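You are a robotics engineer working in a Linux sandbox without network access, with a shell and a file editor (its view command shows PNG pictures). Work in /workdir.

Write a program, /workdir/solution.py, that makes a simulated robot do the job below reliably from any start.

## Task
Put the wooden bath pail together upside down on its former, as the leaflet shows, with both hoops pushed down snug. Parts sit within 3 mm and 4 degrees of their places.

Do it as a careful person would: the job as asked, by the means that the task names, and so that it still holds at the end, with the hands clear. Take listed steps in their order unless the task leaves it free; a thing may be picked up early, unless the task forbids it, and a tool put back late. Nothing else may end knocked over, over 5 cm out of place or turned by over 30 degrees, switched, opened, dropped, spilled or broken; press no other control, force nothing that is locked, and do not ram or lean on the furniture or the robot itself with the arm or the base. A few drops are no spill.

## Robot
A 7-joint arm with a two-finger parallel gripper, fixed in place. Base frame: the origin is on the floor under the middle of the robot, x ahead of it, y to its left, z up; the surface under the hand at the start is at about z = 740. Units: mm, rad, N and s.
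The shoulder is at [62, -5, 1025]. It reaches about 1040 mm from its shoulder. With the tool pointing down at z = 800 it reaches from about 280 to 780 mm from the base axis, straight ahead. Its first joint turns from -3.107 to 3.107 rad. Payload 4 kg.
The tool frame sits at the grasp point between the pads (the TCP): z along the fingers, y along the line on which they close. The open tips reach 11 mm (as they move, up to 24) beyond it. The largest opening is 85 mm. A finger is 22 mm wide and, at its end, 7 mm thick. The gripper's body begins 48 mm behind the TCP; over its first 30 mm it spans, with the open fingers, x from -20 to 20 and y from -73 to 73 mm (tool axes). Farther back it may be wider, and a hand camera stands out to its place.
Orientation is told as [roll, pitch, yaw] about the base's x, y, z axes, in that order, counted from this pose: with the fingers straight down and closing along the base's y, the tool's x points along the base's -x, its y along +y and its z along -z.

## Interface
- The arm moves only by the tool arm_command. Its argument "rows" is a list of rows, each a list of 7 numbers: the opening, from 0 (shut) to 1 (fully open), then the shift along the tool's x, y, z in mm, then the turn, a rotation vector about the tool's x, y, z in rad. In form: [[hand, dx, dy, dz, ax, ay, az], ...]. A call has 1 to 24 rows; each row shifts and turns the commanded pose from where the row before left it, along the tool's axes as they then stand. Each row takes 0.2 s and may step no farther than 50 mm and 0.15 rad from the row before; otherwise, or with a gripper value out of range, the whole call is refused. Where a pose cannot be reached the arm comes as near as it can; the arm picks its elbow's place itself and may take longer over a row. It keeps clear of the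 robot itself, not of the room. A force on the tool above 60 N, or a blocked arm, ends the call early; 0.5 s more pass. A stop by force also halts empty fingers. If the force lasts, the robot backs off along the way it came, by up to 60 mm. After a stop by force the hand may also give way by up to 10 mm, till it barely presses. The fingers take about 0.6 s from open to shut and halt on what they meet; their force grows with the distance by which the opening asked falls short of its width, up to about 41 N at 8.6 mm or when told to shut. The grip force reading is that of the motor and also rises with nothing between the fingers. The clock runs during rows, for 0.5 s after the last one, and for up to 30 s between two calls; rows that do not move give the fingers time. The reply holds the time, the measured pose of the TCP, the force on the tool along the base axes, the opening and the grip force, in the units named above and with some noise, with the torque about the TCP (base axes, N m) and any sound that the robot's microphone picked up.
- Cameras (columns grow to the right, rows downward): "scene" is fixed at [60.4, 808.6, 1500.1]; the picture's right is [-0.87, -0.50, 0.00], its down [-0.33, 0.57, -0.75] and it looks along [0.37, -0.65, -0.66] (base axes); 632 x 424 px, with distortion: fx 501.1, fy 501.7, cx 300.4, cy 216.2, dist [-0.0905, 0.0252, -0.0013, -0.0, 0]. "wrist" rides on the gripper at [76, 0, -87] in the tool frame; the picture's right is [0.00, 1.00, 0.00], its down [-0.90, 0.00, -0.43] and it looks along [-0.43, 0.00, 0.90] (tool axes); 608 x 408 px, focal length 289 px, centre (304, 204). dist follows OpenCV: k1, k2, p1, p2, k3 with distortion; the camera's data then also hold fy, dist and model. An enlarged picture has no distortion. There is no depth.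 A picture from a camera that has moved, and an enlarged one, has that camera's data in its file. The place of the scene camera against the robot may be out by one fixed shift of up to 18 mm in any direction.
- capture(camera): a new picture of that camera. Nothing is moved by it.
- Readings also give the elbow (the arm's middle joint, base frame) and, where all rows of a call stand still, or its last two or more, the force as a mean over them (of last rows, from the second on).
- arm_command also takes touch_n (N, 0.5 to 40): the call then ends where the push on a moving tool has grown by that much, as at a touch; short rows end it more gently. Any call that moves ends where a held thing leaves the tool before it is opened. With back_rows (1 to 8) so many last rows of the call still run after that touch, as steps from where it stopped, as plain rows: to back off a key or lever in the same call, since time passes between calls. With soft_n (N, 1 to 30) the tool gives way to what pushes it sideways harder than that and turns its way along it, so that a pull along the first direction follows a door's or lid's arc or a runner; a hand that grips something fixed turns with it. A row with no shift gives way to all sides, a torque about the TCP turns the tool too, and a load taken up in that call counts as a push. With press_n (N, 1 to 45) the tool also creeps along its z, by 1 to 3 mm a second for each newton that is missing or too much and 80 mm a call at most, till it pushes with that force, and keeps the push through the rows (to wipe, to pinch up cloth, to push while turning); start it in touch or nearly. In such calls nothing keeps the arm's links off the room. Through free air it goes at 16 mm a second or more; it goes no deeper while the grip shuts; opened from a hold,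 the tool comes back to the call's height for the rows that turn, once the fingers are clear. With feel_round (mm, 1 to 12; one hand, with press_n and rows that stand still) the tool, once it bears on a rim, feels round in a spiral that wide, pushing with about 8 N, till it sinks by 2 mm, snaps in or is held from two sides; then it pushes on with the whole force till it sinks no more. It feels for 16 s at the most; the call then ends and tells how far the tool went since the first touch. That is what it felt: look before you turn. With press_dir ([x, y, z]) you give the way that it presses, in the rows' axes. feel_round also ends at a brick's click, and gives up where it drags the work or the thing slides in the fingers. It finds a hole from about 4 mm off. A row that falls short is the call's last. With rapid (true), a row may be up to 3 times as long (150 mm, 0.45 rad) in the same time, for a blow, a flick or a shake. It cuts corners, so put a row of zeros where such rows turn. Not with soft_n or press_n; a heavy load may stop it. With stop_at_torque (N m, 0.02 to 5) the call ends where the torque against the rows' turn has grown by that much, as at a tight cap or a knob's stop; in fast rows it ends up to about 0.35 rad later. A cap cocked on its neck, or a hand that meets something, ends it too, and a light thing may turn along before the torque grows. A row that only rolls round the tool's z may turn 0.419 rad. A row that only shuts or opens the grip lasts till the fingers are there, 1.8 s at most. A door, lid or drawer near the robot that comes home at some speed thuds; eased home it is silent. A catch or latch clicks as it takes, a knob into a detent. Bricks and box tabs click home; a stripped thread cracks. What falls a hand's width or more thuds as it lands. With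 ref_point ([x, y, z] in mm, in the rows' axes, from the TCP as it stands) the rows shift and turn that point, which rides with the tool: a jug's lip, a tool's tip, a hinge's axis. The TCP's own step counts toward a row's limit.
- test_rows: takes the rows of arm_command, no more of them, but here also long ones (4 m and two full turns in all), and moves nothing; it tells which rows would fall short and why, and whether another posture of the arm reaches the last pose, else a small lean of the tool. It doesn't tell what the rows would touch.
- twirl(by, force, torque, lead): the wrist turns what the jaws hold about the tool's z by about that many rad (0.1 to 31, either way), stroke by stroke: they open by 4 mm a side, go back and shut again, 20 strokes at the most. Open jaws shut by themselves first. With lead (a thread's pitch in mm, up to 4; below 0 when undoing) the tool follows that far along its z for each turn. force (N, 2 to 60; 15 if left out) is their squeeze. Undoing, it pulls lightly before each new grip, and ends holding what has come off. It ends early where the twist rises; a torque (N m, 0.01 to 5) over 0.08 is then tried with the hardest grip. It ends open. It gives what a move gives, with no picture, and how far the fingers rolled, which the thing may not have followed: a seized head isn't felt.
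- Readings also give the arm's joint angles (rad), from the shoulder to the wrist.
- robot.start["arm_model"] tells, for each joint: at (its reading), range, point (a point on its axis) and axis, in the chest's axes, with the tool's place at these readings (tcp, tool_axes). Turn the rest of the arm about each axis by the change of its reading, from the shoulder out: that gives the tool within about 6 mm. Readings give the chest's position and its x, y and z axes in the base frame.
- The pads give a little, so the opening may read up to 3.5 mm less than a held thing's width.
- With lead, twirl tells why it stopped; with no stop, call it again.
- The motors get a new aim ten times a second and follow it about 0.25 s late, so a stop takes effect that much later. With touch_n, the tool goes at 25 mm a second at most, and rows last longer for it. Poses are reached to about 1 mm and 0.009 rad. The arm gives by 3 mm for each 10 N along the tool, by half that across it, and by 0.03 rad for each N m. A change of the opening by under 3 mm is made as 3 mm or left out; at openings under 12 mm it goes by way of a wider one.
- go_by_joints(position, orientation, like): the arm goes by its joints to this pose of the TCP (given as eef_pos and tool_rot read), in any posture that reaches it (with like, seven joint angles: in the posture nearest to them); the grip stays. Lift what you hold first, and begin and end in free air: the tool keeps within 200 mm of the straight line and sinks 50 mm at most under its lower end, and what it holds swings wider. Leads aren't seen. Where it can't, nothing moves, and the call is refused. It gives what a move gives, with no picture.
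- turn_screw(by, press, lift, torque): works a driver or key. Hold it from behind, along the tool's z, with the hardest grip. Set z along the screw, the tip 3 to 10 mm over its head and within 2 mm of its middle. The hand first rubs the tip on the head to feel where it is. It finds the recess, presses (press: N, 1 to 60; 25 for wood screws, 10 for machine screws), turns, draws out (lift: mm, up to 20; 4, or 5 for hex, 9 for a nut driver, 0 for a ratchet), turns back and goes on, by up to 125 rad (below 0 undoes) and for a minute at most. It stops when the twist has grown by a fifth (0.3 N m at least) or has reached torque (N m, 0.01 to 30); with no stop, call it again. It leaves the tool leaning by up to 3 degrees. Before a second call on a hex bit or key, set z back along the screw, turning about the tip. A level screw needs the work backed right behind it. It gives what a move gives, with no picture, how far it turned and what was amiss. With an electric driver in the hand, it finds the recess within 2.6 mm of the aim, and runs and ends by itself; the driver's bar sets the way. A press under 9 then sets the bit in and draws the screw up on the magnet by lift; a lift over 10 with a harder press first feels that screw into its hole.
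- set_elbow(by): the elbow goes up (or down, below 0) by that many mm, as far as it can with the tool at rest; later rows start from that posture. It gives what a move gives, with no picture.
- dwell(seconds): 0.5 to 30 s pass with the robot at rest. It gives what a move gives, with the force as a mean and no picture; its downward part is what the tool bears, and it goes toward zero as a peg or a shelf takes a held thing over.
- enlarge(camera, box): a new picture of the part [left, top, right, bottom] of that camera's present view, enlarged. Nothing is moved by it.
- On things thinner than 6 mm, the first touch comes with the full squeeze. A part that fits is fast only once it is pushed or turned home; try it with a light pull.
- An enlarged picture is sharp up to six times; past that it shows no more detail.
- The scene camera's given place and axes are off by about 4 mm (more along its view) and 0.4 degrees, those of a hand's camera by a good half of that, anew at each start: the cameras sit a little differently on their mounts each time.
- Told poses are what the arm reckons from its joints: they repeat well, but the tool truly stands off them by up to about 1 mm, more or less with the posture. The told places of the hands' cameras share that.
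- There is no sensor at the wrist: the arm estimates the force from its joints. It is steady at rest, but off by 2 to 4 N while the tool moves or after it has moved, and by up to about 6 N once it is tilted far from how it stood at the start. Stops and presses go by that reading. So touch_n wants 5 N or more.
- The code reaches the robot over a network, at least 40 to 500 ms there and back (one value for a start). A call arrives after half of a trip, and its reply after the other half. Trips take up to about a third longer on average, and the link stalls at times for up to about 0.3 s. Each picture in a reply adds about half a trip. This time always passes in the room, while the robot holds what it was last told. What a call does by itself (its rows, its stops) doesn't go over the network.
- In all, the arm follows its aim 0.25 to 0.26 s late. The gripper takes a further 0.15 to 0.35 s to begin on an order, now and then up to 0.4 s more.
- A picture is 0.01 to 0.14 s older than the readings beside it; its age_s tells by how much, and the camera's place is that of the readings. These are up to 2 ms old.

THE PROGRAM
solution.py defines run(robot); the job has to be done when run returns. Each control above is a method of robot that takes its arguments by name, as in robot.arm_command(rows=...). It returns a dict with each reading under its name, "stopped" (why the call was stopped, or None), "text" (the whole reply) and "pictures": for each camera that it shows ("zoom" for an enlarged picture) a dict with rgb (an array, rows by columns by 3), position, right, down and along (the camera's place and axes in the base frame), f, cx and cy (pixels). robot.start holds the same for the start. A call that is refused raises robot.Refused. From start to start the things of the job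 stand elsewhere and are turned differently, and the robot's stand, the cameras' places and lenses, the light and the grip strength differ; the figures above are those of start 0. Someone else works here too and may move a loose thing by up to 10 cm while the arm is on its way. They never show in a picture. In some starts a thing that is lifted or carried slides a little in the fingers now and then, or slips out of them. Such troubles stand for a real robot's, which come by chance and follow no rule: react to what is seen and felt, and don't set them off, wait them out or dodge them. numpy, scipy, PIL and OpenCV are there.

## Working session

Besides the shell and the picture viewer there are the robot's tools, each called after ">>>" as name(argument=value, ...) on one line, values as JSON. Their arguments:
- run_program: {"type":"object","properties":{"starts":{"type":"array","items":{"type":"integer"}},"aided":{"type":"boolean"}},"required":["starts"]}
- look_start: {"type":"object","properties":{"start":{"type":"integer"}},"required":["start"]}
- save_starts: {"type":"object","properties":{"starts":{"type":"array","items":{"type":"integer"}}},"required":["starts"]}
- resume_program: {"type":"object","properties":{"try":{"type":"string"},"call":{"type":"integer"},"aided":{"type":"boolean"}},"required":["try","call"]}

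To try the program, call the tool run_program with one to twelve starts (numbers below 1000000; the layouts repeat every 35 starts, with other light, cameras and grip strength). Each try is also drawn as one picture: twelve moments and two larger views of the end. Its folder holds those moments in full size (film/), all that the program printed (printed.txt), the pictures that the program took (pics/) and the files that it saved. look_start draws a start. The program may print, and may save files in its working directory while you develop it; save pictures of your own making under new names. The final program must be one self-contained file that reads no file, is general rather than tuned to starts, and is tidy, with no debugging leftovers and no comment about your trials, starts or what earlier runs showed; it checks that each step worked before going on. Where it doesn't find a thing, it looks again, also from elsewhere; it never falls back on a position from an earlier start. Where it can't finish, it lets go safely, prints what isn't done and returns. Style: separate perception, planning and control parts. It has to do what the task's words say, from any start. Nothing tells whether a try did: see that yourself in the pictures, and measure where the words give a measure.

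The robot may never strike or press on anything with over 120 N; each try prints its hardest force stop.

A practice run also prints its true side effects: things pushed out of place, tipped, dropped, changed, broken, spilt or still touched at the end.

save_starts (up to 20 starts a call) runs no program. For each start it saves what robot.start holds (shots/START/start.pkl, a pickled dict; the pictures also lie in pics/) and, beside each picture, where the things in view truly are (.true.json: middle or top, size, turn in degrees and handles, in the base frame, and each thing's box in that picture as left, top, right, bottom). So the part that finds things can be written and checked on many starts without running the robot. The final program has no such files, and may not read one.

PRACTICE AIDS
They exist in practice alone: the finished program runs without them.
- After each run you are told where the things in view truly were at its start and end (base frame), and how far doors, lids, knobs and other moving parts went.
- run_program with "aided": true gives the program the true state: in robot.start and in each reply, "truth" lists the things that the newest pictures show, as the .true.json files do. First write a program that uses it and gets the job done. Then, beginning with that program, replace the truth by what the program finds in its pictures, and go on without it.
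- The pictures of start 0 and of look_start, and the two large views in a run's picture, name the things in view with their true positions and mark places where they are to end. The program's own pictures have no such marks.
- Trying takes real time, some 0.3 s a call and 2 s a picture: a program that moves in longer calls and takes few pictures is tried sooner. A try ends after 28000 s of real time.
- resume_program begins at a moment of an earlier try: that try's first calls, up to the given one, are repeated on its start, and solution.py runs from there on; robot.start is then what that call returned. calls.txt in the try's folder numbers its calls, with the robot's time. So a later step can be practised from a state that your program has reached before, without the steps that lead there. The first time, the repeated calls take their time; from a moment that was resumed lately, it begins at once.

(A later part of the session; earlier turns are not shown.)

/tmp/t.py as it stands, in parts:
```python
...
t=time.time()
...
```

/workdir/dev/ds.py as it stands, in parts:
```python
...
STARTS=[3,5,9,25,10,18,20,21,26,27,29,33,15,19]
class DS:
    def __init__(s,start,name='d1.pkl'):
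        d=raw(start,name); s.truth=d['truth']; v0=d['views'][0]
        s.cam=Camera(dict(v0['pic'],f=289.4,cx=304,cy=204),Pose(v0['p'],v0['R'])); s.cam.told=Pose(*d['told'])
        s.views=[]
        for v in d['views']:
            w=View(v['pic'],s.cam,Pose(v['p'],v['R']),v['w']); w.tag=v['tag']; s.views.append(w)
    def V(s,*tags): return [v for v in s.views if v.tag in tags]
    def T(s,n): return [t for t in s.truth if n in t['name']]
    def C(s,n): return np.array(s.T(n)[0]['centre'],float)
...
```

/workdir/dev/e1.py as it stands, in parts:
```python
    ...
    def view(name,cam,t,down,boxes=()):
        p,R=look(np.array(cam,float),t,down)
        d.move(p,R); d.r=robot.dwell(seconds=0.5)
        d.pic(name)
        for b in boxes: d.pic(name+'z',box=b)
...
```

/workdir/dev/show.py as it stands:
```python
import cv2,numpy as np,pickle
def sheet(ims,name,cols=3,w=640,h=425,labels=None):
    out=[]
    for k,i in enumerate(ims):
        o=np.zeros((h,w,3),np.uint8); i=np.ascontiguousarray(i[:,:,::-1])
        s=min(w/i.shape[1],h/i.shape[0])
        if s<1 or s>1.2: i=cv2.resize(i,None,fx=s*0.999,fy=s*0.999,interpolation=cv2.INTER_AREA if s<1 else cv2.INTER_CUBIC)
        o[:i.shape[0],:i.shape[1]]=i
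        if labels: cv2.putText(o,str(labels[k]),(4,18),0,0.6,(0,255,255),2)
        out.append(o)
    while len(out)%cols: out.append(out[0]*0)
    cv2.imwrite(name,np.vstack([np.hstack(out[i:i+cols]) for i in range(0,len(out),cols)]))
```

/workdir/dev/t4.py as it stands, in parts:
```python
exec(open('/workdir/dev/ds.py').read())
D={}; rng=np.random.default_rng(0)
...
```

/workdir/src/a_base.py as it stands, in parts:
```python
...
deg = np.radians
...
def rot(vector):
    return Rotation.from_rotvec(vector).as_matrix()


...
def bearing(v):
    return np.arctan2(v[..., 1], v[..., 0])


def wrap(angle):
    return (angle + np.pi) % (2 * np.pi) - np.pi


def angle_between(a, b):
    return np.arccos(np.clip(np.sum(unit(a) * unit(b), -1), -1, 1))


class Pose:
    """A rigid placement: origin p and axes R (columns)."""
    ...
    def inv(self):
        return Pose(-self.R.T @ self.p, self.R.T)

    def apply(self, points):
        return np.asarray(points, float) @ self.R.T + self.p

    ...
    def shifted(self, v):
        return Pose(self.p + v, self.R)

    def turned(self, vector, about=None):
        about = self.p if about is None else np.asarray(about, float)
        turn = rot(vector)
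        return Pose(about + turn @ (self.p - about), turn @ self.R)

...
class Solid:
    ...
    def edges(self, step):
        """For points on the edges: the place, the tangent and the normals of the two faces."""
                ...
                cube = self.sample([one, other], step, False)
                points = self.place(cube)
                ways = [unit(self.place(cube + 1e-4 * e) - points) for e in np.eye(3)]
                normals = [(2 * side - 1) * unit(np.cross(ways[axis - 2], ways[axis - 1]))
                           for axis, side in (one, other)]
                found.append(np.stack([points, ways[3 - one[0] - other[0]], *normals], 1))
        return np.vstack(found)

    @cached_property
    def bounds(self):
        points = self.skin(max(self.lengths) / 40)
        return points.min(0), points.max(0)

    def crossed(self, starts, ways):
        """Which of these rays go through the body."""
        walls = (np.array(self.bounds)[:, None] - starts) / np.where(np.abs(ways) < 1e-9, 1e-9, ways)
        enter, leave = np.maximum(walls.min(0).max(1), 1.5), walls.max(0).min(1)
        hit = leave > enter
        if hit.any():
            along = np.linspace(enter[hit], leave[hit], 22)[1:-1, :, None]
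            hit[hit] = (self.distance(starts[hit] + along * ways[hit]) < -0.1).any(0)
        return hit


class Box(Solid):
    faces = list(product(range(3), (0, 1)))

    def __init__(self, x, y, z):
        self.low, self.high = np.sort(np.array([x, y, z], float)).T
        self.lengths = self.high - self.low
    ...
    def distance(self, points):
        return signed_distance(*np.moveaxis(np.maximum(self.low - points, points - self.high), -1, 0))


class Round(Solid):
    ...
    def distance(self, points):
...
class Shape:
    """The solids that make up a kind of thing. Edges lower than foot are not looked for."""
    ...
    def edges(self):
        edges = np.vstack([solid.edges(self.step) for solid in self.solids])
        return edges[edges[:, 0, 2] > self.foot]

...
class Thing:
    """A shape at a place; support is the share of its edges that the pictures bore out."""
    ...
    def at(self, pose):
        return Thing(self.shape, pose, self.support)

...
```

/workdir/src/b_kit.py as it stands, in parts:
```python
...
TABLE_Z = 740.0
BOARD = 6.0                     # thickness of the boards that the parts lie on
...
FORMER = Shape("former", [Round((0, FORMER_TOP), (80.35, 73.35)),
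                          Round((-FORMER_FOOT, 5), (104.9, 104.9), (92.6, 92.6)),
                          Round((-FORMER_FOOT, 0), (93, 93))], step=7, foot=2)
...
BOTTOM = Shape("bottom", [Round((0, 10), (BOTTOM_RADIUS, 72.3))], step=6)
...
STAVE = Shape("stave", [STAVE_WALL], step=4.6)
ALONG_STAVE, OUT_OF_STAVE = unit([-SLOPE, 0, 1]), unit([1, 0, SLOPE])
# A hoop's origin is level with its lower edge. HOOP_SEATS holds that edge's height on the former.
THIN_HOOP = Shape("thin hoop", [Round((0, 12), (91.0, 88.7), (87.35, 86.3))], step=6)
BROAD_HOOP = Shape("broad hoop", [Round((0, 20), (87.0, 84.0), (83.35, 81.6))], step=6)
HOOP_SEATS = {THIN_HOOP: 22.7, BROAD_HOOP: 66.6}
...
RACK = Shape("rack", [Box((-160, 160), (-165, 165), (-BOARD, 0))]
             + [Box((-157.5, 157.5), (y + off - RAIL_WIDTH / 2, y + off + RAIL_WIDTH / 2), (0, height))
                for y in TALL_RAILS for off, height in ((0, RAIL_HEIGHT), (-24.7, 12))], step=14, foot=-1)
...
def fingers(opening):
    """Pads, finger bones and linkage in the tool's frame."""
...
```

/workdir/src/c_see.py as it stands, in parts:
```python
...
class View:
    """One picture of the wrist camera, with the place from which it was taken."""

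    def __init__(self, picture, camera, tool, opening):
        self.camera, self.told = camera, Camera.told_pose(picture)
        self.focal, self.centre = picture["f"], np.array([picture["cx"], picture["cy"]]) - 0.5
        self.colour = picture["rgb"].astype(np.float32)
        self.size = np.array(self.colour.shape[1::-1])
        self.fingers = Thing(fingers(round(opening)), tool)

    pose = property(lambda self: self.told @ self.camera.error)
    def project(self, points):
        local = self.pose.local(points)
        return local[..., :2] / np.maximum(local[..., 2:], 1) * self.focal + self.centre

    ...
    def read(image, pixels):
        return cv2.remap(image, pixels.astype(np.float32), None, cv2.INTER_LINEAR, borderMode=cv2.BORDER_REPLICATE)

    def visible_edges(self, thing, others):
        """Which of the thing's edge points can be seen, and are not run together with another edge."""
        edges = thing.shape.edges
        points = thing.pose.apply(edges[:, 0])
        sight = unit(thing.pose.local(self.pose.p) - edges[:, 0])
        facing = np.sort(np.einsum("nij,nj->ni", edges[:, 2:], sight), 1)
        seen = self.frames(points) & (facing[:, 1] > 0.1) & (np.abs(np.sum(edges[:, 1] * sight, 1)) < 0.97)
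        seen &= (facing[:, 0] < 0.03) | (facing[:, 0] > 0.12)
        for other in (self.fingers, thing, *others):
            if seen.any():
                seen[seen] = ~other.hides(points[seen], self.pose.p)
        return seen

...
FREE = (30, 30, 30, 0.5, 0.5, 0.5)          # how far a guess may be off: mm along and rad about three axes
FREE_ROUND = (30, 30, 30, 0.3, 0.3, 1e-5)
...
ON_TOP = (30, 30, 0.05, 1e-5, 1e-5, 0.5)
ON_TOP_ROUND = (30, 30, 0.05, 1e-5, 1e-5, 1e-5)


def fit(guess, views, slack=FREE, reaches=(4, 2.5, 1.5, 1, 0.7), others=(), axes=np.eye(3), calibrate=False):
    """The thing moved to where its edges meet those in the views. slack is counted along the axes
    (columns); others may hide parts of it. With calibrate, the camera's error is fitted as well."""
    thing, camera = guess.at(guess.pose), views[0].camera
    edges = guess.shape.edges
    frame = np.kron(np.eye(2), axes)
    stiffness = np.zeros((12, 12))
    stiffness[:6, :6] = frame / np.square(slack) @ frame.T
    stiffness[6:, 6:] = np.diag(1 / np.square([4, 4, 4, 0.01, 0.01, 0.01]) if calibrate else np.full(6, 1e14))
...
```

```bash
cd /workdir && python3 - <<'E'
s=open('/workdir/src/c_see.py').read()
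s=s.replace('''    def __init__(self, picture, camera, tool, opening):''','''    def __init__(self, picture, camera, opening):''')
s=s.replace('''        self.fingers = Thing(fingers(round(opening)), tool)
''','''        self.tool = self.told @ camera.told.inv()
        self.fingers = Thing(fingers(round(opening)), self.tool)
''')
s=s.replace('''    def visible_edges(''','''    @cached_property
    def open_part(self):
        """1 for the pixels that look past the fingers."""
        mask = np.ones(self.colour.shape[:2], np.float32)
        for box in self.fingers.shape.solids:
            corners = self.project(self.tool.apply(list(product(*zip(box.low - 1.5, box.high + 1.5)))))
            cv2.fillConvexPoly(mask, cv2.convexHull(np.clip(corners, -1e4, 1e4).astype(np.int32)), 0)
        mask[[0, -1]] = mask[:, [0, -1]] = 0
        return mask

    def likeness(self, material):
        """How much each pixel looks like pale wood, dark wood or copper, from 0 to 1."""
        red, green, _ = np.moveaxis(cv2.GaussianBlur(self.colour, (0, 0), 0.8) + 3, 2, 0)
        warmth = np.log(red / green)
        if material == "pale":
            likeness = np.interp(warmth, (-0.08, -0.02, 0.16, 0.26), (0, 1, 1, 0)) * np.interp(green, (125, 180), (0, 1))
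        else:
            likeness = np.interp(warmth, (0.45, 0.85) if material == "copper" else (0.08, 0.22), (0, 1))
        return likeness.astype(np.float32)

    def visible_edges(''')
s+='''

def best_of(things):
    return max(things, key=lambda thing: thing.support)


def polish(thing, views, slack=FREE, others=(), tries=6):
    """Shakes a fit out of wrong pairings of edges by fitting again from places close by."""
    chance = np.random.default_rng(0)
    for _ in range(tries):
        shift, turn = np.split(chance.normal(size=6) * np.minimum(slack, [1.6] * 3 + [0.025] * 3), 2)
        thing = best_of([thing, fit(thing.at(thing.pose.turned(turn).shifted(shift)), views, slack, NEAR, others)])
    return thing
'''
s=s.replace('''ON_TOP_ROUND = (30, 30, 0.05, 1e-5, 1e-5, 1e-5)
''','''ON_TOP_ROUND = (30, 30, 0.05, 1e-5, 1e-5, 1e-5)
FAR, NEAR = (7, 5, 3.5, 2.5, 1.5, 1, 0.7), (2.5, 1.5, 1, 0.7)       # mm within which edges are sought, turn by turn
''').replace("reaches=(4, 2.5, 1.5, 1, 0.7)","reaches=FAR")
open('/workdir/src/c_see.py','w').write(s)
s=open('/workdir/dev/ds.py').read().replace("View(v['pic'],s.cam,Pose(v['p'],v['R']),v['w'])","View(v['pic'],s.cam,v['w'])"); open('/workdir/dev/ds.py','w').write(s)
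s=open('/workdir/src/b_kit.py').read().replace("(87.35, 86.3))], step=6)","(87.35, 86.3))], step=6, foot=5)").replace("(83.35, 81.6))], step=6)","(83.35, 81.6))], step=6, foot=5)"); open('/workdir/src/b_kit.py','w').write(s)
E
cat > src/d_find.py <<'E'


# =============================================================================================
# Perception: finding things
# =============================================================================================

class Search:
    """Slides outlines of things over a part of the table, where views show a material."""

    def __init__(self, views, material, middle, half, step):
        self.step, self.levels = step, {}
        self.ticks = [m + step * np.arange(-int(h / step), int(h / step) + 1)
                      for m, h in zip(middle, np.broadcast_to(half, 2))]
        self.images = [(view, np.dstack([view.likeness(material) * view.open_part, view.open_part])) for view in views]

    def level(self, z, margin):
        """The material's likeness at this height, as the mean of the views."""
        z = 3 * round(z / 3)
        if (z, margin) not in self.levels:
            x, y = (t[0] + self.step * np.arange(-margin, len(t) + margin) for t in self.ticks)
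            grid = np.stack(np.meshgrid(x, y, [z], indexing="ij"), -1)[:, :, 0]
            total = sum(view.read(image, view.project(grid)) for view, image in self.images)
            self.levels[z, margin] = total[..., 0] / (total[..., 1] + 0.25)
        return self.levels[z, margin]

    def run(self, shape, poses, count, apart, inset=3.5, outset=3.5):
        """Guesses of where the shape stands in one of the poses, shifted level; the likeliest first."""
        margin = int((np.linalg.norm(np.abs(shape.bounds).max(0)) + outset) / self.step) + 1
        size = [len(t) for t in self.ticks]
        best, which = np.full(size, -1.0, np.float32), np.zeros(size, int)
        for index, pose in enumerate(poses):
            upward = shape.edges[:, 2:] @ pose.R[2] > 0.45
            outline = np.flatnonzero(upward.sum(1) == 1)
            outline = outline[::len(outline) // (30 if len(poses) > 200 else 120) + 1]
            outward = np.where(upward[outline, :1], shape.edges[outline, 3], shape.edges[outline, 2])
            score = np.zeros(size, np.float32)
            for offset, tally in ((-inset, np.add), (outset, np.subtract)):
                for x, y, z in pose.apply(shape.edges[outline, 0] + offset * outward):
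                    i, j = margin + round(x / self.step), margin + round(y / self.step)
                    tally(score, self.level(z, margin)[i:i + size[0], j:j + size[1]], out=score)
            score /= len(outline)
            which[score > best] = index
            np.maximum(best, score, out=best)
        guesses = []
        while len(guesses) < count and best.max() > 0.05:
            i, j = np.unravel_index(best.argmax(), size)
            x, y = self.ticks[0][i], self.ticks[1][j]
            guesses.append(Thing(shape, poses[which[i, j]].shifted([x, y, 0]), float(best[i, j])))
            best[np.hypot(self.ticks[0][:, None] - x, self.ticks[1] - y) < apart] = -1
        return guesses


def resting(shape, R, z):
    """The pose over the origin in which the shape, turned by R, rests at height z."""
    return Pose(Z * (z - (shape.skin @ R[2]).min()), R)


def overlap(one, other):
    """How deep the one thing would stick in the other."""
    return -other.distance(one.pose.apply(one.shape.skin), 1.0).min()


def find_former(views, middle, half):
    guesses = Search(views, "dark", middle, half, 3).run(FORMER, [resting(FORMER, np.eye(3), TABLE_Z)], 4, 30, 6, 6)
    return best_of([fit(guess, views, ON_TOP_ROUND) for guess in guesses] + [Thing(FORMER, Pose())])


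def find_rack(views, middle, half, others):
    poses = [resting(RACK, rot(Z * yaw), TABLE_Z) for yaw in deg(np.arange(0, 360, 2.5))]
    board = Shape("board", RACK.solids[:1], step=14)
    guesses = Search(views, "dark", middle, half, 5).run(board, poses[:len(poses) // 2], 3, 20, 7, 7)
    return best_of([fit(Thing(RACK, guess.pose.turned(Z * quarter)), views, ON_TOP, FAR, others)
                    for guess in guesses for quarter in deg([0, 90, 180, 270])] + [Thing(RACK, Pose())])


def find_round(shape, views, middle, half, heights, others=()):
    """The bottom or a hoop, lying about level with its foot near one of these heights."""
    hoop = shape in HOOP_SEATS
    search = Search(views, "copper" if hoop else "pale", middle, half, 2 if hoop else 3)
    guesses = search.run(shape, [Pose(Z * z) for z in heights], 3, 8, *((1.2, 9) if hoop else (5, 5)))
    fits = [fit(fit(guess, views, ON_TOP_ROUND, FAR, others), views, FREE_ROUND, FAR[2:], others) for guess in guesses]
    return polish(best_of(fits), views, FREE_ROUND, others, 14 if hoop else 2) if fits else Thing(shape, Pose())


def stave_flips(stave):
    """The stave as it is, turned end for end, turned over, and both; each with the same upper outline."""
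    turns = (0 * X, np.pi * OUT_OF_STAVE, np.pi * ALONG_STAVE, np.pi * Y)
    flips = [stave.pose @ Pose().turned(turn, [0.2, 0, 0]) for turn in turns]
    return [stave.at(pose) for pose in flips]


def find_staves(views, middle, half, count, others, least=0.4):
    """Up to count staves, standing, leaning or lying, that are not among the others."""
    search = Search(views, "pale", middle, half, 2.5)
    top = TABLE_Z + BOARD

    def poses(leans, lifts, turn=360):
        return [resting(STAVE, rot(Z * yaw) @ rot(Y * deg(lean)), top + lift)
                for lean in leans for lift in lifts for yaw in deg(np.arange(0, turn, 6))]

    guesses = search.run(STAVE, poses([0], [0]), count + 2, 20)
    guesses += search.run(STAVE, poses([-30, -20, -10, 15, 25, 35], [0]), count + 2, 20)
    for guess in (search.run(STAVE, poses([95], [-6, 0, 6, 12], 180), min(count, 4) + 3, 14)
                  + search.run(STAVE, poses([48, 60, 72, 84], [0, 8]), min(count, 4) + 3, 14)):
        guesses += stave_flips(guess)
    fits = [fit(guess, views, FREE, FAR, others) for guess in guesses]
    found = []
    while len(found) < count:
        fits = [stave for stave in fits if all(overlap(stave, other) < 3.2 for other in (*found, *others))]
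        if not fits:
            break
        around = (*found, *others)
        stave = best_of(fits)
        stave = polish(best_of([fit(flip, views, FREE, FAR[1:], around) for flip in stave_flips(stave)]), views, FREE, around, 3)
        if stave.support < least:
            break
        found.append(stave)
        fits = [fit(other, views, FREE, NEAR, (*found, *others)) if 15 < np.linalg.norm(other.pose.p - stave.pose.p) < 110 else other
                for other in fits if overlap(other, stave) < 3.2]
    return found
E
cat > dev/t5.py <<'E'
exec(open('/workdir/dev/ds.py').read())
for s in STARTS:
    d=DS(s); F=d.C('former'); t=time.time(); O=d.V('over'); mid,half=(580,80),(280,560)
    f=find_former(O,mid,half); out=f'F {(f.pose.p-F)[:2].round()} {f.support:.2f}'
    f=fit(f,d.V('former'),ON_TOP_ROUND,(9,7,5,4,3,2,1.5,1,0.7,0.7),calibrate=True)
    O=O+d.V('former')
    b=find_round(BOTTOM,O,mid,half,[786]); out+=f' D {(b.pose.p+Z*5-d.C("bottom")).round()} {b.support:.2f}'
    for sh,n,h in((THIN_HOOP,'thin',6),(BROAD_HOOP,'broad',10)):
        g=find_round(sh,O,mid,half,[746]); out+=f' {n[:2]} {(g.pose.p+Z*h-d.C(n)).round()} {g.support:.2f}'
        g=find_round(sh,d.V(n),d.C(n)[:2],110,[746]); out+=f' {(g.pose.p+Z*h-d.C(n)).round(1)} {g.support:.2f}'
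    r=find_rack(O,mid,half,[f]); R=d.T('rack')[0]; out+=f' R {(r.pose.p-R["centre"])[:2].round()} {np.degrees(bearing(r.pose.x))-R["yaw"]:.1f} {r.support:.2f}'
    print(s,out,round(time.time()-t,1))
E
python3 dev/t5.py
```

```text
3 F [1. 1.] 0.38 D [2. 0. 2.] 0.75 th [-1.  0.  0.] 0.65 [-0.3 -0.2  0.3] 0.80 br [ 1.  0. -0.] 0.47 [0.  1.5 0.4] 0.80 R [0. 0.] 0.1 0.40 2.7
5 F [-0. -1.] 0.49 D [ 1. -0.  0.] 0.83 th [0. 0. 1.] 0.64 [ 0.4 -0.1  0.2] 0.80 br [-0.  3. -7.] 0.52 [ 0.2  0.7 -0.1] 0.86 R [1. 0.] 0.2 0.42 2.4
9 F [-1.  1.] 0.35 D [0. 2. 1.] 0.80 th [-1.  1. -0.] 0.53 [-0.6  0.3  0.3] 0.79 br [-1.  1. -0.] 0.47 [-0.6  0.8  0.5] 0.69 R [-0.  1.] 0.1 0.46 2.3
25 F [ 2. -1.] 0.34 D [1. 1. 0.] 0.72 th [-0.  2.  2.] 0.58 [ 0.2  1.1 -0.5] 0.75 br [ 1.  2. -1.] 0.65 [ 0.8  1.2 -0.1] 0.78 R [0. 2.] -0.0 0.38 2.3
10 F [1. 0.] 0.60 D [-0.  0.  1.] 0.90 th [-1.  1.  0.] 0.62 [-0.5  0.1  0.2] 0.92 br [-0. -0.  1.] 0.67 [-0.4  0.   0.3] 0.82 R [-0.  0.] -0.2 0.47 2.2
18 F [-1. -0.] 0.42 D [-0.  1. -0.] 0.76 th [ 0.  1. -4.] 0.46 [ 0.3 -0.1  0.2] 0.84 br [ 1. -0. -1.] 0.55 [ 0.8 -0.4  0.3] 0.80 R [1. 0.] 0.1 0.44 2.5
20 F [0. 1.] 0.31 D [ 1. -1.  1.] 0.61 th [ 0.  1. -1.] 0.45 [-0.2  0.1 -0.5] 0.80 br [-0. -1. -1.] 0.40 [0.1 0.5 0.4] 0.59 R [1. 0.] 0.3 0.33 2.4
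21 F [-0. -0.] 0.39 D [-0.  1.  1.] 0.85 th [-1.  1. -0.] 0.56 [-1.   0.8  0.4] 0.89 br [-1.  0. -0.] 0.64 [-0.5  0.6  0.1] 0.84 R [0. 1.] 0.2 0.43 2.5
26 F [ 1. -1.] 0.39 D [ 0. -1.  0.] 0.73 th [ 1.  0. -1.] 0.57 [ 1. -1. -0.] 0.89 br [ 1. -0. -1.] 0.66 [ 0.2 -0.3  0.4] 0.88 R [ 0. -1.] 0.2 0.45 2.6
27 F [0. 1.] 0.57 D [ 1. -0.  1.] 0.77 th [ 0.  0. -1.] 0.48 [ 0.2 -0.4 -0.1] 0.80 br [-1. -1.  1.] 0.52 [-0.3 -0.8  0.4] 0.78 R [ 1. -0.] 0.1 0.41 2.3
29 F [-1.  3.] 0.33 D [ 2. -0.  1.] 0.64 th [ 1. -0.  1.] 0.48 [0.2 0.4 0.3] 0.75 br [ 1. -1.  0.] 0.59 [0.4 0.1 0. ] 0.81 R [2. 0.] -0.1 0.48 2.5
33 F [ 0. -1.] 0.55 D [-0.  0.  0.] 0.72 th [ 3.  1. -2.] 0.47 [0.6 0.6 0.3] 0.67 br [ 0. -0.  0.] 0.48 [ 0.6 -0.2  0.6] 0.84 R [2. 0.] -0.3 0.50 2.5
15 F [-2. -1.] 0.30 D [-1.  0.  3.] 0.78 th [-0. -0. -0.] 0.45 [-0.9  1.2  0.6] 0.66 br [-3.  1. -4.] 0.36 [-0.6  1.1  0.2] 0.63 R [0. 1.] -0.3 0.33 2.4
19 F [ 3. -1.] 0.39 D [0. 0. 1.] 0.77 th [ 0. -1. -1.] 0.51 [ 0.  -0.7  0.3] 0.86 br [0. 0. 0.] 0.63 [ 0.3 -0.3  0.4] 0.71 R [ 0. -1.] -0.1 0.46 2.4
```

```bash
cd /workdir && cat >> dev/ds.py <<'E'
def setup(s):
    d=DS(s); F=d.C('former')
    d.f=fit(Thing(FORMER,Pose(np.r_[F[:2],758])),d.V('former'),ON_TOP_ROUND,(9,7,5,4,3,2,1.5,1,0.7,0.7),calibrate=True)
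    R=d.T('rack')[0]; d.r=fit(Thing(RACK,Pose(np.r_[R['centre'][:2],746],rot(Z*deg(R['yaw'])))),d.V('over','rack'),ON_TOP)
    d.h=find_round(THIN_HOOP,d.V('thin'),d.C('thin')[:2],30,[746])
    d.S=[]
    for t in d.T('stave'):
        if all(np.linalg.norm(np.subtract(t['centre'],o['centre']))>3 for o in d.S): d.S.append(t)
    return d
def judge(d,found,only=None):
    out=[]; used=set()
    for t in d.S:
        if only and not only(t): continue
        if not found: out.append(f"MISS{t['centre']}"); continue
        k=int(np.argmin([np.linalg.norm(f.pose.p-t['centre']) for f in found])); f=found[k]; e=np.linalg.norm(f.pose.p-t['centre'])
        tilt=np.degrees(angle_between(f.pose.z,Z))
        if e>12: out.append(f"MISS{t['centre']}t{t['tilt']}"); continue
        used.add(k); bad=e>2.5 or abs(tilt-t['tilt'])>2.5 or (t['tilt']<3 and abs(wrap(bearing(f.pose.x)-deg(t['yaw'])))>deg(4))
        out.append(f"{'BAD' if bad else ''}{f.support:.2f}"+(f"(e{e:.1f} t{tilt:.0f}/{t['tilt']})" if bad or t['tilt']>3 else ''))
    return ' '.join(out+[f'EXTRA{f.pose.p.round()}{f.support:.2f}' for k,f in enumerate(found) if k not in used])
E
cat > dev/t6.py <<'E'
exec(open('/workdir/dev/ds.py').read())
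for s in STARTS:
    d=setup(s); t=time.time()
    found=find_staves(d.V('rack','over'),d.r.pose.p[:2]-[20,0],(220,270),10,[d.f,d.r,d.h],0.3)
    print(s,judge(d,found),round(time.time()-t,1),flush=True)
E
python3 dev/t6.py
```

```text
3 MISS[419.0, 536.0, 796.0]t0 MISS[419.0, 473.0, 796.0]t0 MISS[419.0, 410.0, 796.0]t0 0.73 MISS[419.0, 284.0, 796.0]t0 0.74(e1.4 t95/95) MISS[479.0, 473.0, 796.0]t0 MISS[556.0, 484.0, 758.0]t88 MISS[479.0, 347.0, 796.0]t0 MISS[479.0, 284.0, 796.0]t0 MISS[555.0, 410.0, 758.0]t0 EXTRA[560. 564. 748.]0.80 EXTRA[419. 347. 796.]0.73 EXTRA[419. 347. 796.]0.73 EXTRA[419. 347. 796.]0.73 EXTRA[419. 347. 796.]0.73 EXTRA[419. 347. 796.]0.73 EXTRA[419. 347. 796.]0.73 EXTRA[419. 347. 796.]0.73 8.0
5 MISS[419.0, 436.0, 796.0]t0 MISS[419.0, 373.0, 796.0]t0 MISS[419.0, 310.0, 796.0]t0 MISS[419.0, 247.0, 796.0]t0 MISS[419.0, 184.0, 796.0]t0 0.84(e1.1 t84/84) MISS[479.0, 373.0, 796.0]t0 MISS[479.0, 310.0, 796.0]t0 MISS[544.0, 402.0, 752.0]t95 MISS[582.0, 187.0, 763.0]t73 MISS[555.0, 310.0, 758.0]t0 EXTRA[564. 434. 763.]0.84 EXTRA[563. 434. 763.]0.84 EXTRA[563. 434. 763.]0.84 EXTRA[563. 434. 763.]0.84 EXTRA[563. 434. 763.]0.84 EXTRA[563. 434. 763.]0.84 EXTRA[563. 434. 763.]0.84 EXTRA[563. 434. 763.]0.84 EXTRA[563. 434. 763.]0.84 6.9
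9 MISS[347.0, 391.0, 796.0]t0 0.80(e0.9 t80/79) MISS[358.0, 228.0, 796.0]t0 MISS[500.0, 405.0, 752.0]t95 MISS[365.0, 140.0, 796.0]t0 MISS[407.0, 395.0, 796.0]t0 MISS[412.0, 333.0, 796.0]t0 MISS[416.0, 270.0, 796.0]t0 MISS[479.0, 203.0, 752.0]t95 MISS[425.0, 144.0, 796.0]t0 MISS[492.0, 275.0, 758.0]t0 EXTRA[506. 311. 760.]0.80 EXTRA[506. 311. 760.]0.80 EXTRA[506. 311. 760.]0.80 EXTRA[506. 311. 760.]0.80 EXTRA[506. 311. 760.]0.80 EXTRA[506. 311. 760.]0.80 EXTRA[506. 311. 760.]0.80 EXTRA[506. 311. 760.]0.80 EXTRA[506. 311. 760.]0.80 12.9
25 MISS[439.0, 514.0, 790.0]t29 MISS[434.0, 426.0, 796.0]t0 MISS[436.0, 363.0, 796.0]t0 MISS[438.0, 300.0, 796.0]t0 MISS[440.0, 237.0, 796.0]t0 MISS[567.0, 513.0, 752.0]t95 MISS[494.0, 428.0, 796.0]t0 MISS[496.0, 365.0, 796.0]t0 0.76 MISS[500.0, 239.0, 796.0]t0 MISS[572.0, 367.0, 758.0]t0 EXTRA[499. 303. 796.]0.79 EXTRA[499. 303. 796.]0.79 EXTRA[499. 303. 796.]0.79 EXTRA[499. 303. 796.]0.79 EXTRA[499. 303. 796.]0.79 EXTRA[499. 303. 796.]0.79 EXTRA[499. 303. 796.]0.79 EXTRA[499. 303. 796.]0.79 EXTRA[499. 303. 796.]0.79 7.2
10 MISS[471.0, 415.0, 796.0]t0 0.74 MISS[466.0, 289.0, 796.0]t0 MISS[463.0, 226.0, 796.0]t0 MISS[650.0, 165.0, 753.0]t95 MISS[531.0, 412.0, 796.0]t0 MISS[528.0, 349.0, 796.0]t0 MISS[526.0, 286.0, 796.0]t0 MISS[523.0, 223.0, 796.0]t0 MISS[610.0, 105.0, 754.0]t86 MISS[602.0, 283.0, 758.0]t0 EXTRA[468. 352. 797.]0.73 EXTRA[468. 352. 797.]0.74 EXTRA[468. 352. 797.]0.75 EXTRA[468. 352. 797.]0.75 EXTRA[468. 352. 797.]0.75 EXTRA[468. 352. 797.]0.75 EXTRA[468. 352. 797.]0.75 EXTRA[468. 352. 797.]0.75 EXTRA[468. 352. 797.]0.75 7.6
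18 MISS[469.0, 436.0, 796.0]t0 MISS[469.0, 373.0, 796.0]t0 0.75 MISS[469.0, 247.0, 796.0]t0 MISS[620.0, 477.0, 751.0]t101 MISS[529.0, 436.0, 796.0]t0 MISS[529.0, 373.0, 796.0]t0 0.75 MISS[529.0, 247.0, 796.0]t0 MISS[529.0, 184.0, 796.0]t0 MISS[605.0, 310.0, 758.0]t0 EXTRA[469. 310. 796.]0.75 EXTRA[469. 310. 796.]0.76 EXTRA[469. 310. 796.]0.75 EXTRA[469. 310. 796.]0.75 EXTRA[469. 310. 796.]0.75 EXTRA[469. 310. 796.]0.75 EXTRA[469. 310. 796.]0.75 EXTRA[469. 310. 796.]0.75 7.3
20 MISS[612.0, 440.0, 752.0]t95 MISS[493.0, 426.0, 796.0]t0 MISS[492.0, 363.0, 796.0]t0 MISS[491.0, 300.0, 796.0]t0 MISS[434.0, 139.0, 746.0]t95 MISS[590.0, 529.0, 768.0]t62 MISS[553.0, 425.0, 796.0]t0 MISS[552.0, 362.0, 796.0]t0 0.73 MISS[551.0, 236.0, 796.0]t0 MISS[628.0, 361.0, 758.0]t0 EXTRA[551. 300. 797.]0.73 EXTRA[551. 300. 797.]0.73 EXTRA[551. 300. 797.]0.73 EXTRA[551. 300. 797.]0.73 EXTRA[551. 300. 797.]0.73 EXTRA[551. 300. 797.]0.73 EXTRA[551. 300. 797.]0.73 EXTRA[551. 300. 797.]0.73 EXTRA[551. 300. 797.]0.73 7.2
21 MISS[474.0, 385.0, 796.0]t0 MISS[478.0, 322.0, 796.0]t0 MISS[482.0, 259.0, 796.0]t0 MISS[485.0, 196.0, 796.0]t0 0.81(e0.9 t86/86) MISS[534.0, 388.0, 796.0]t0 MISS[613.0, 372.0, 752.0]t95 MISS[541.0, 262.0, 796.0]t0 MISS[545.0, 200.0, 796.0]t0 MISS[549.0, 137.0, 796.0]t0 MISS[617.0, 267.0, 758.0]t0 EXTRA[440.  91. 756.]0.81 EXTRA[440.  91. 756.]0.81 EXTRA[440.  91. 756.]0.81 EXTRA[440.  91. 756.]0.81 EXTRA[440.  91. 756.]0.81 EXTRA[440.  91. 756.]0.81 EXTRA[440.  91. 756.]0.81 EXTRA[440.  91. 756.]0.81 EXTRA[440.  91. 756.]0.81 6.6
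26 MISS[577.0, 559.0, 752.0]t95 MISS[503.0, 499.0, 794.0]t16 0.74 0.81 MISS[651.0, 485.0, 752.0]t95 MISS[527.0, 532.0, 796.0]t4 MISS[525.0, 469.0, 796.0]t2 MISS[523.0, 406.0, 796.0]t0 MISS[522.0, 343.0, 796.0]t0 MISS[521.0, 280.0, 796.0]t0 MISS[599.0, 405.0, 758.0]t0 EXTRA[463. 343. 796.]0.83 EXTRA[463. 343. 796.]0.83 EXTRA[463. 343. 796.]0.83 EXTRA[463. 343. 796.]0.83 EXTRA[463. 343. 796.]0.83 EXTRA[463. 343. 796.]0.83 EXTRA[463. 343. 796.]0.83 EXTRA[463. 343. 796.]0.83 6.8
27 MISS[519.0, 386.0, 796.0]t0 MISS[519.0, 323.0, 796.0]t0 MISS[519.0, 260.0, 796.0]t0 MISS[519.0, 197.0, 796.0]t0 MISS[519.0, 134.0, 796.0]t0 0.77(e0.7 t74/74) MISS[579.0, 323.0, 796.0]t0 MISS[579.0, 260.0, 796.0]t0 MISS[579.0, 197.0, 796.0]t0 MISS[579.0, 134.0, 796.0]t0 MISS[655.0, 260.0, 758.0]t0 EXTRA[668. 309. 762.]0.77 EXTRA[668. 309. 762.]0.77 EXTRA[668. 309. 762.]0.77 EXTRA[668. 309. 762.]0.77 EXTRA[668. 309. 762.]0.77 EXTRA[668. 309. 762.]0.77 EXTRA[668. 309. 762.]0.77 EXTRA[668. 309. 762.]0.77 EXTRA[668. 309. 762.]0.77 6.2
29 MISS[524.0, 613.0, 752.0]t95 MISS[405.0, 535.0, 796.0]t0 MISS[406.0, 472.0, 796.0]t0 0.71(e1.4 t96/95) MISS[408.0, 346.0, 796.0]t0 MISS[464.0, 599.0, 796.0]t0 MISS[527.0, 525.0, 757.0]t89 MISS[466.0, 473.0, 796.0]t0 MISS[467.0, 410.0, 796.0]t0 MISS[513.0, 345.0, 752.0]t95 MISS[542.0, 474.0, 758.0]t0 EXTRA[612. 411. 761.]0.71 EXTRA[612. 411. 761.]0.71 EXTRA[612. 411. 761.]0.71 EXTRA[612. 411. 761.]0.71 EXTRA[612. 411. 761.]0.71 EXTRA[612. 411. 761.]0.71 EXTRA[612. 411. 761.]0.71 EXTRA[612. 411. 761.]0.71 EXTRA[612. 411. 761.]0.71 6.1
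33 MISS[383.0, 444.0, 796.0]t0 MISS[385.0, 382.0, 796.0]t0 MISS[387.0, 319.0, 796.0]t0 MISS[389.0, 256.0, 796.0]t0 MISS[587.0, 417.0, 752.0]t95 0.76(e0.9 t79/79) 0.74(e1.7 t77/77) MISS[447.0, 321.0, 796.0]t0 MISS[449.0, 258.0, 796.0]t0 MISS[451.0, 195.0, 796.0]t0 MISS[523.0, 323.0, 758.0]t0 EXTRA[513. 348. 761.]0.76 EXTRA[513. 348. 761.]0.76 EXTRA[513. 348. 761.]0.76 EXTRA[513. 348. 761.]0.76 EXTRA[513. 348. 761.]0.76 EXTRA[513. 348. 761.]0.76 EXTRA[513. 348. 761.]0.76 EXTRA[513. 348. 761.]0.76 10.9
15 MISS[500.0, 485.0, 796.0]t0 MISS[507.0, 423.0, 796.0]t0 MISS[515.0, 360.0, 796.0]t0 MISS[522.0, 298.0, 796.0]t0 MISS[530.0, 235.0, 796.0]t0 0.62 MISS[617.0, 511.0, 752.0]t95 MISS[575.0, 367.0, 796.0]t0 MISS[582.0, 305.0, 796.0]t0 MISS[590.0, 242.0, 796.0]t0 MISS[650.0, 376.0, 758.0]t0 EXTRA[559. 492. 796.]0.62 EXTRA[559. 492. 796.]0.62 EXTRA[559. 492. 796.]0.62 EXTRA[559. 492. 796.]0.62 EXTRA[559. 492. 796.]0.62 EXTRA[559. 492. 796.]0.62 EXTRA[559. 492. 796.]0.62 EXTRA[559. 492. 796.]0.62 EXTRA[559. 492. 796.]0.62 16.9
19 MISS[509.0, 487.0, 796.0]t0 MISS[513.0, 424.0, 796.0]t0 MISS[639.0, 455.0, 752.0]t95 0.78 MISS[525.0, 235.0, 796.0]t0 MISS[569.0, 491.0, 796.0]t0 MISS[573.0, 428.0, 796.0]t0 MISS[577.0, 365.0, 796.0]t0 MISS[581.0, 302.0, 796.0]t0 MISS[585.0, 239.0, 796.0]t0 MISS[653.0, 370.0, 758.0]t0 EXTRA[521. 297. 796.]0.79 EXTRA[521. 297. 796.]0.79 EXTRA[521. 297. 796.]0.79 EXTRA[521. 297. 796.]0.79 EXTRA[521. 297. 796.]0.79 EXTRA[521. 297. 796.]0.79 EXTRA[521. 297. 796.]0.79 EXTRA[521. 297. 796.]0.79 EXTRA[521. 297. 796.]0.79 8.0
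```

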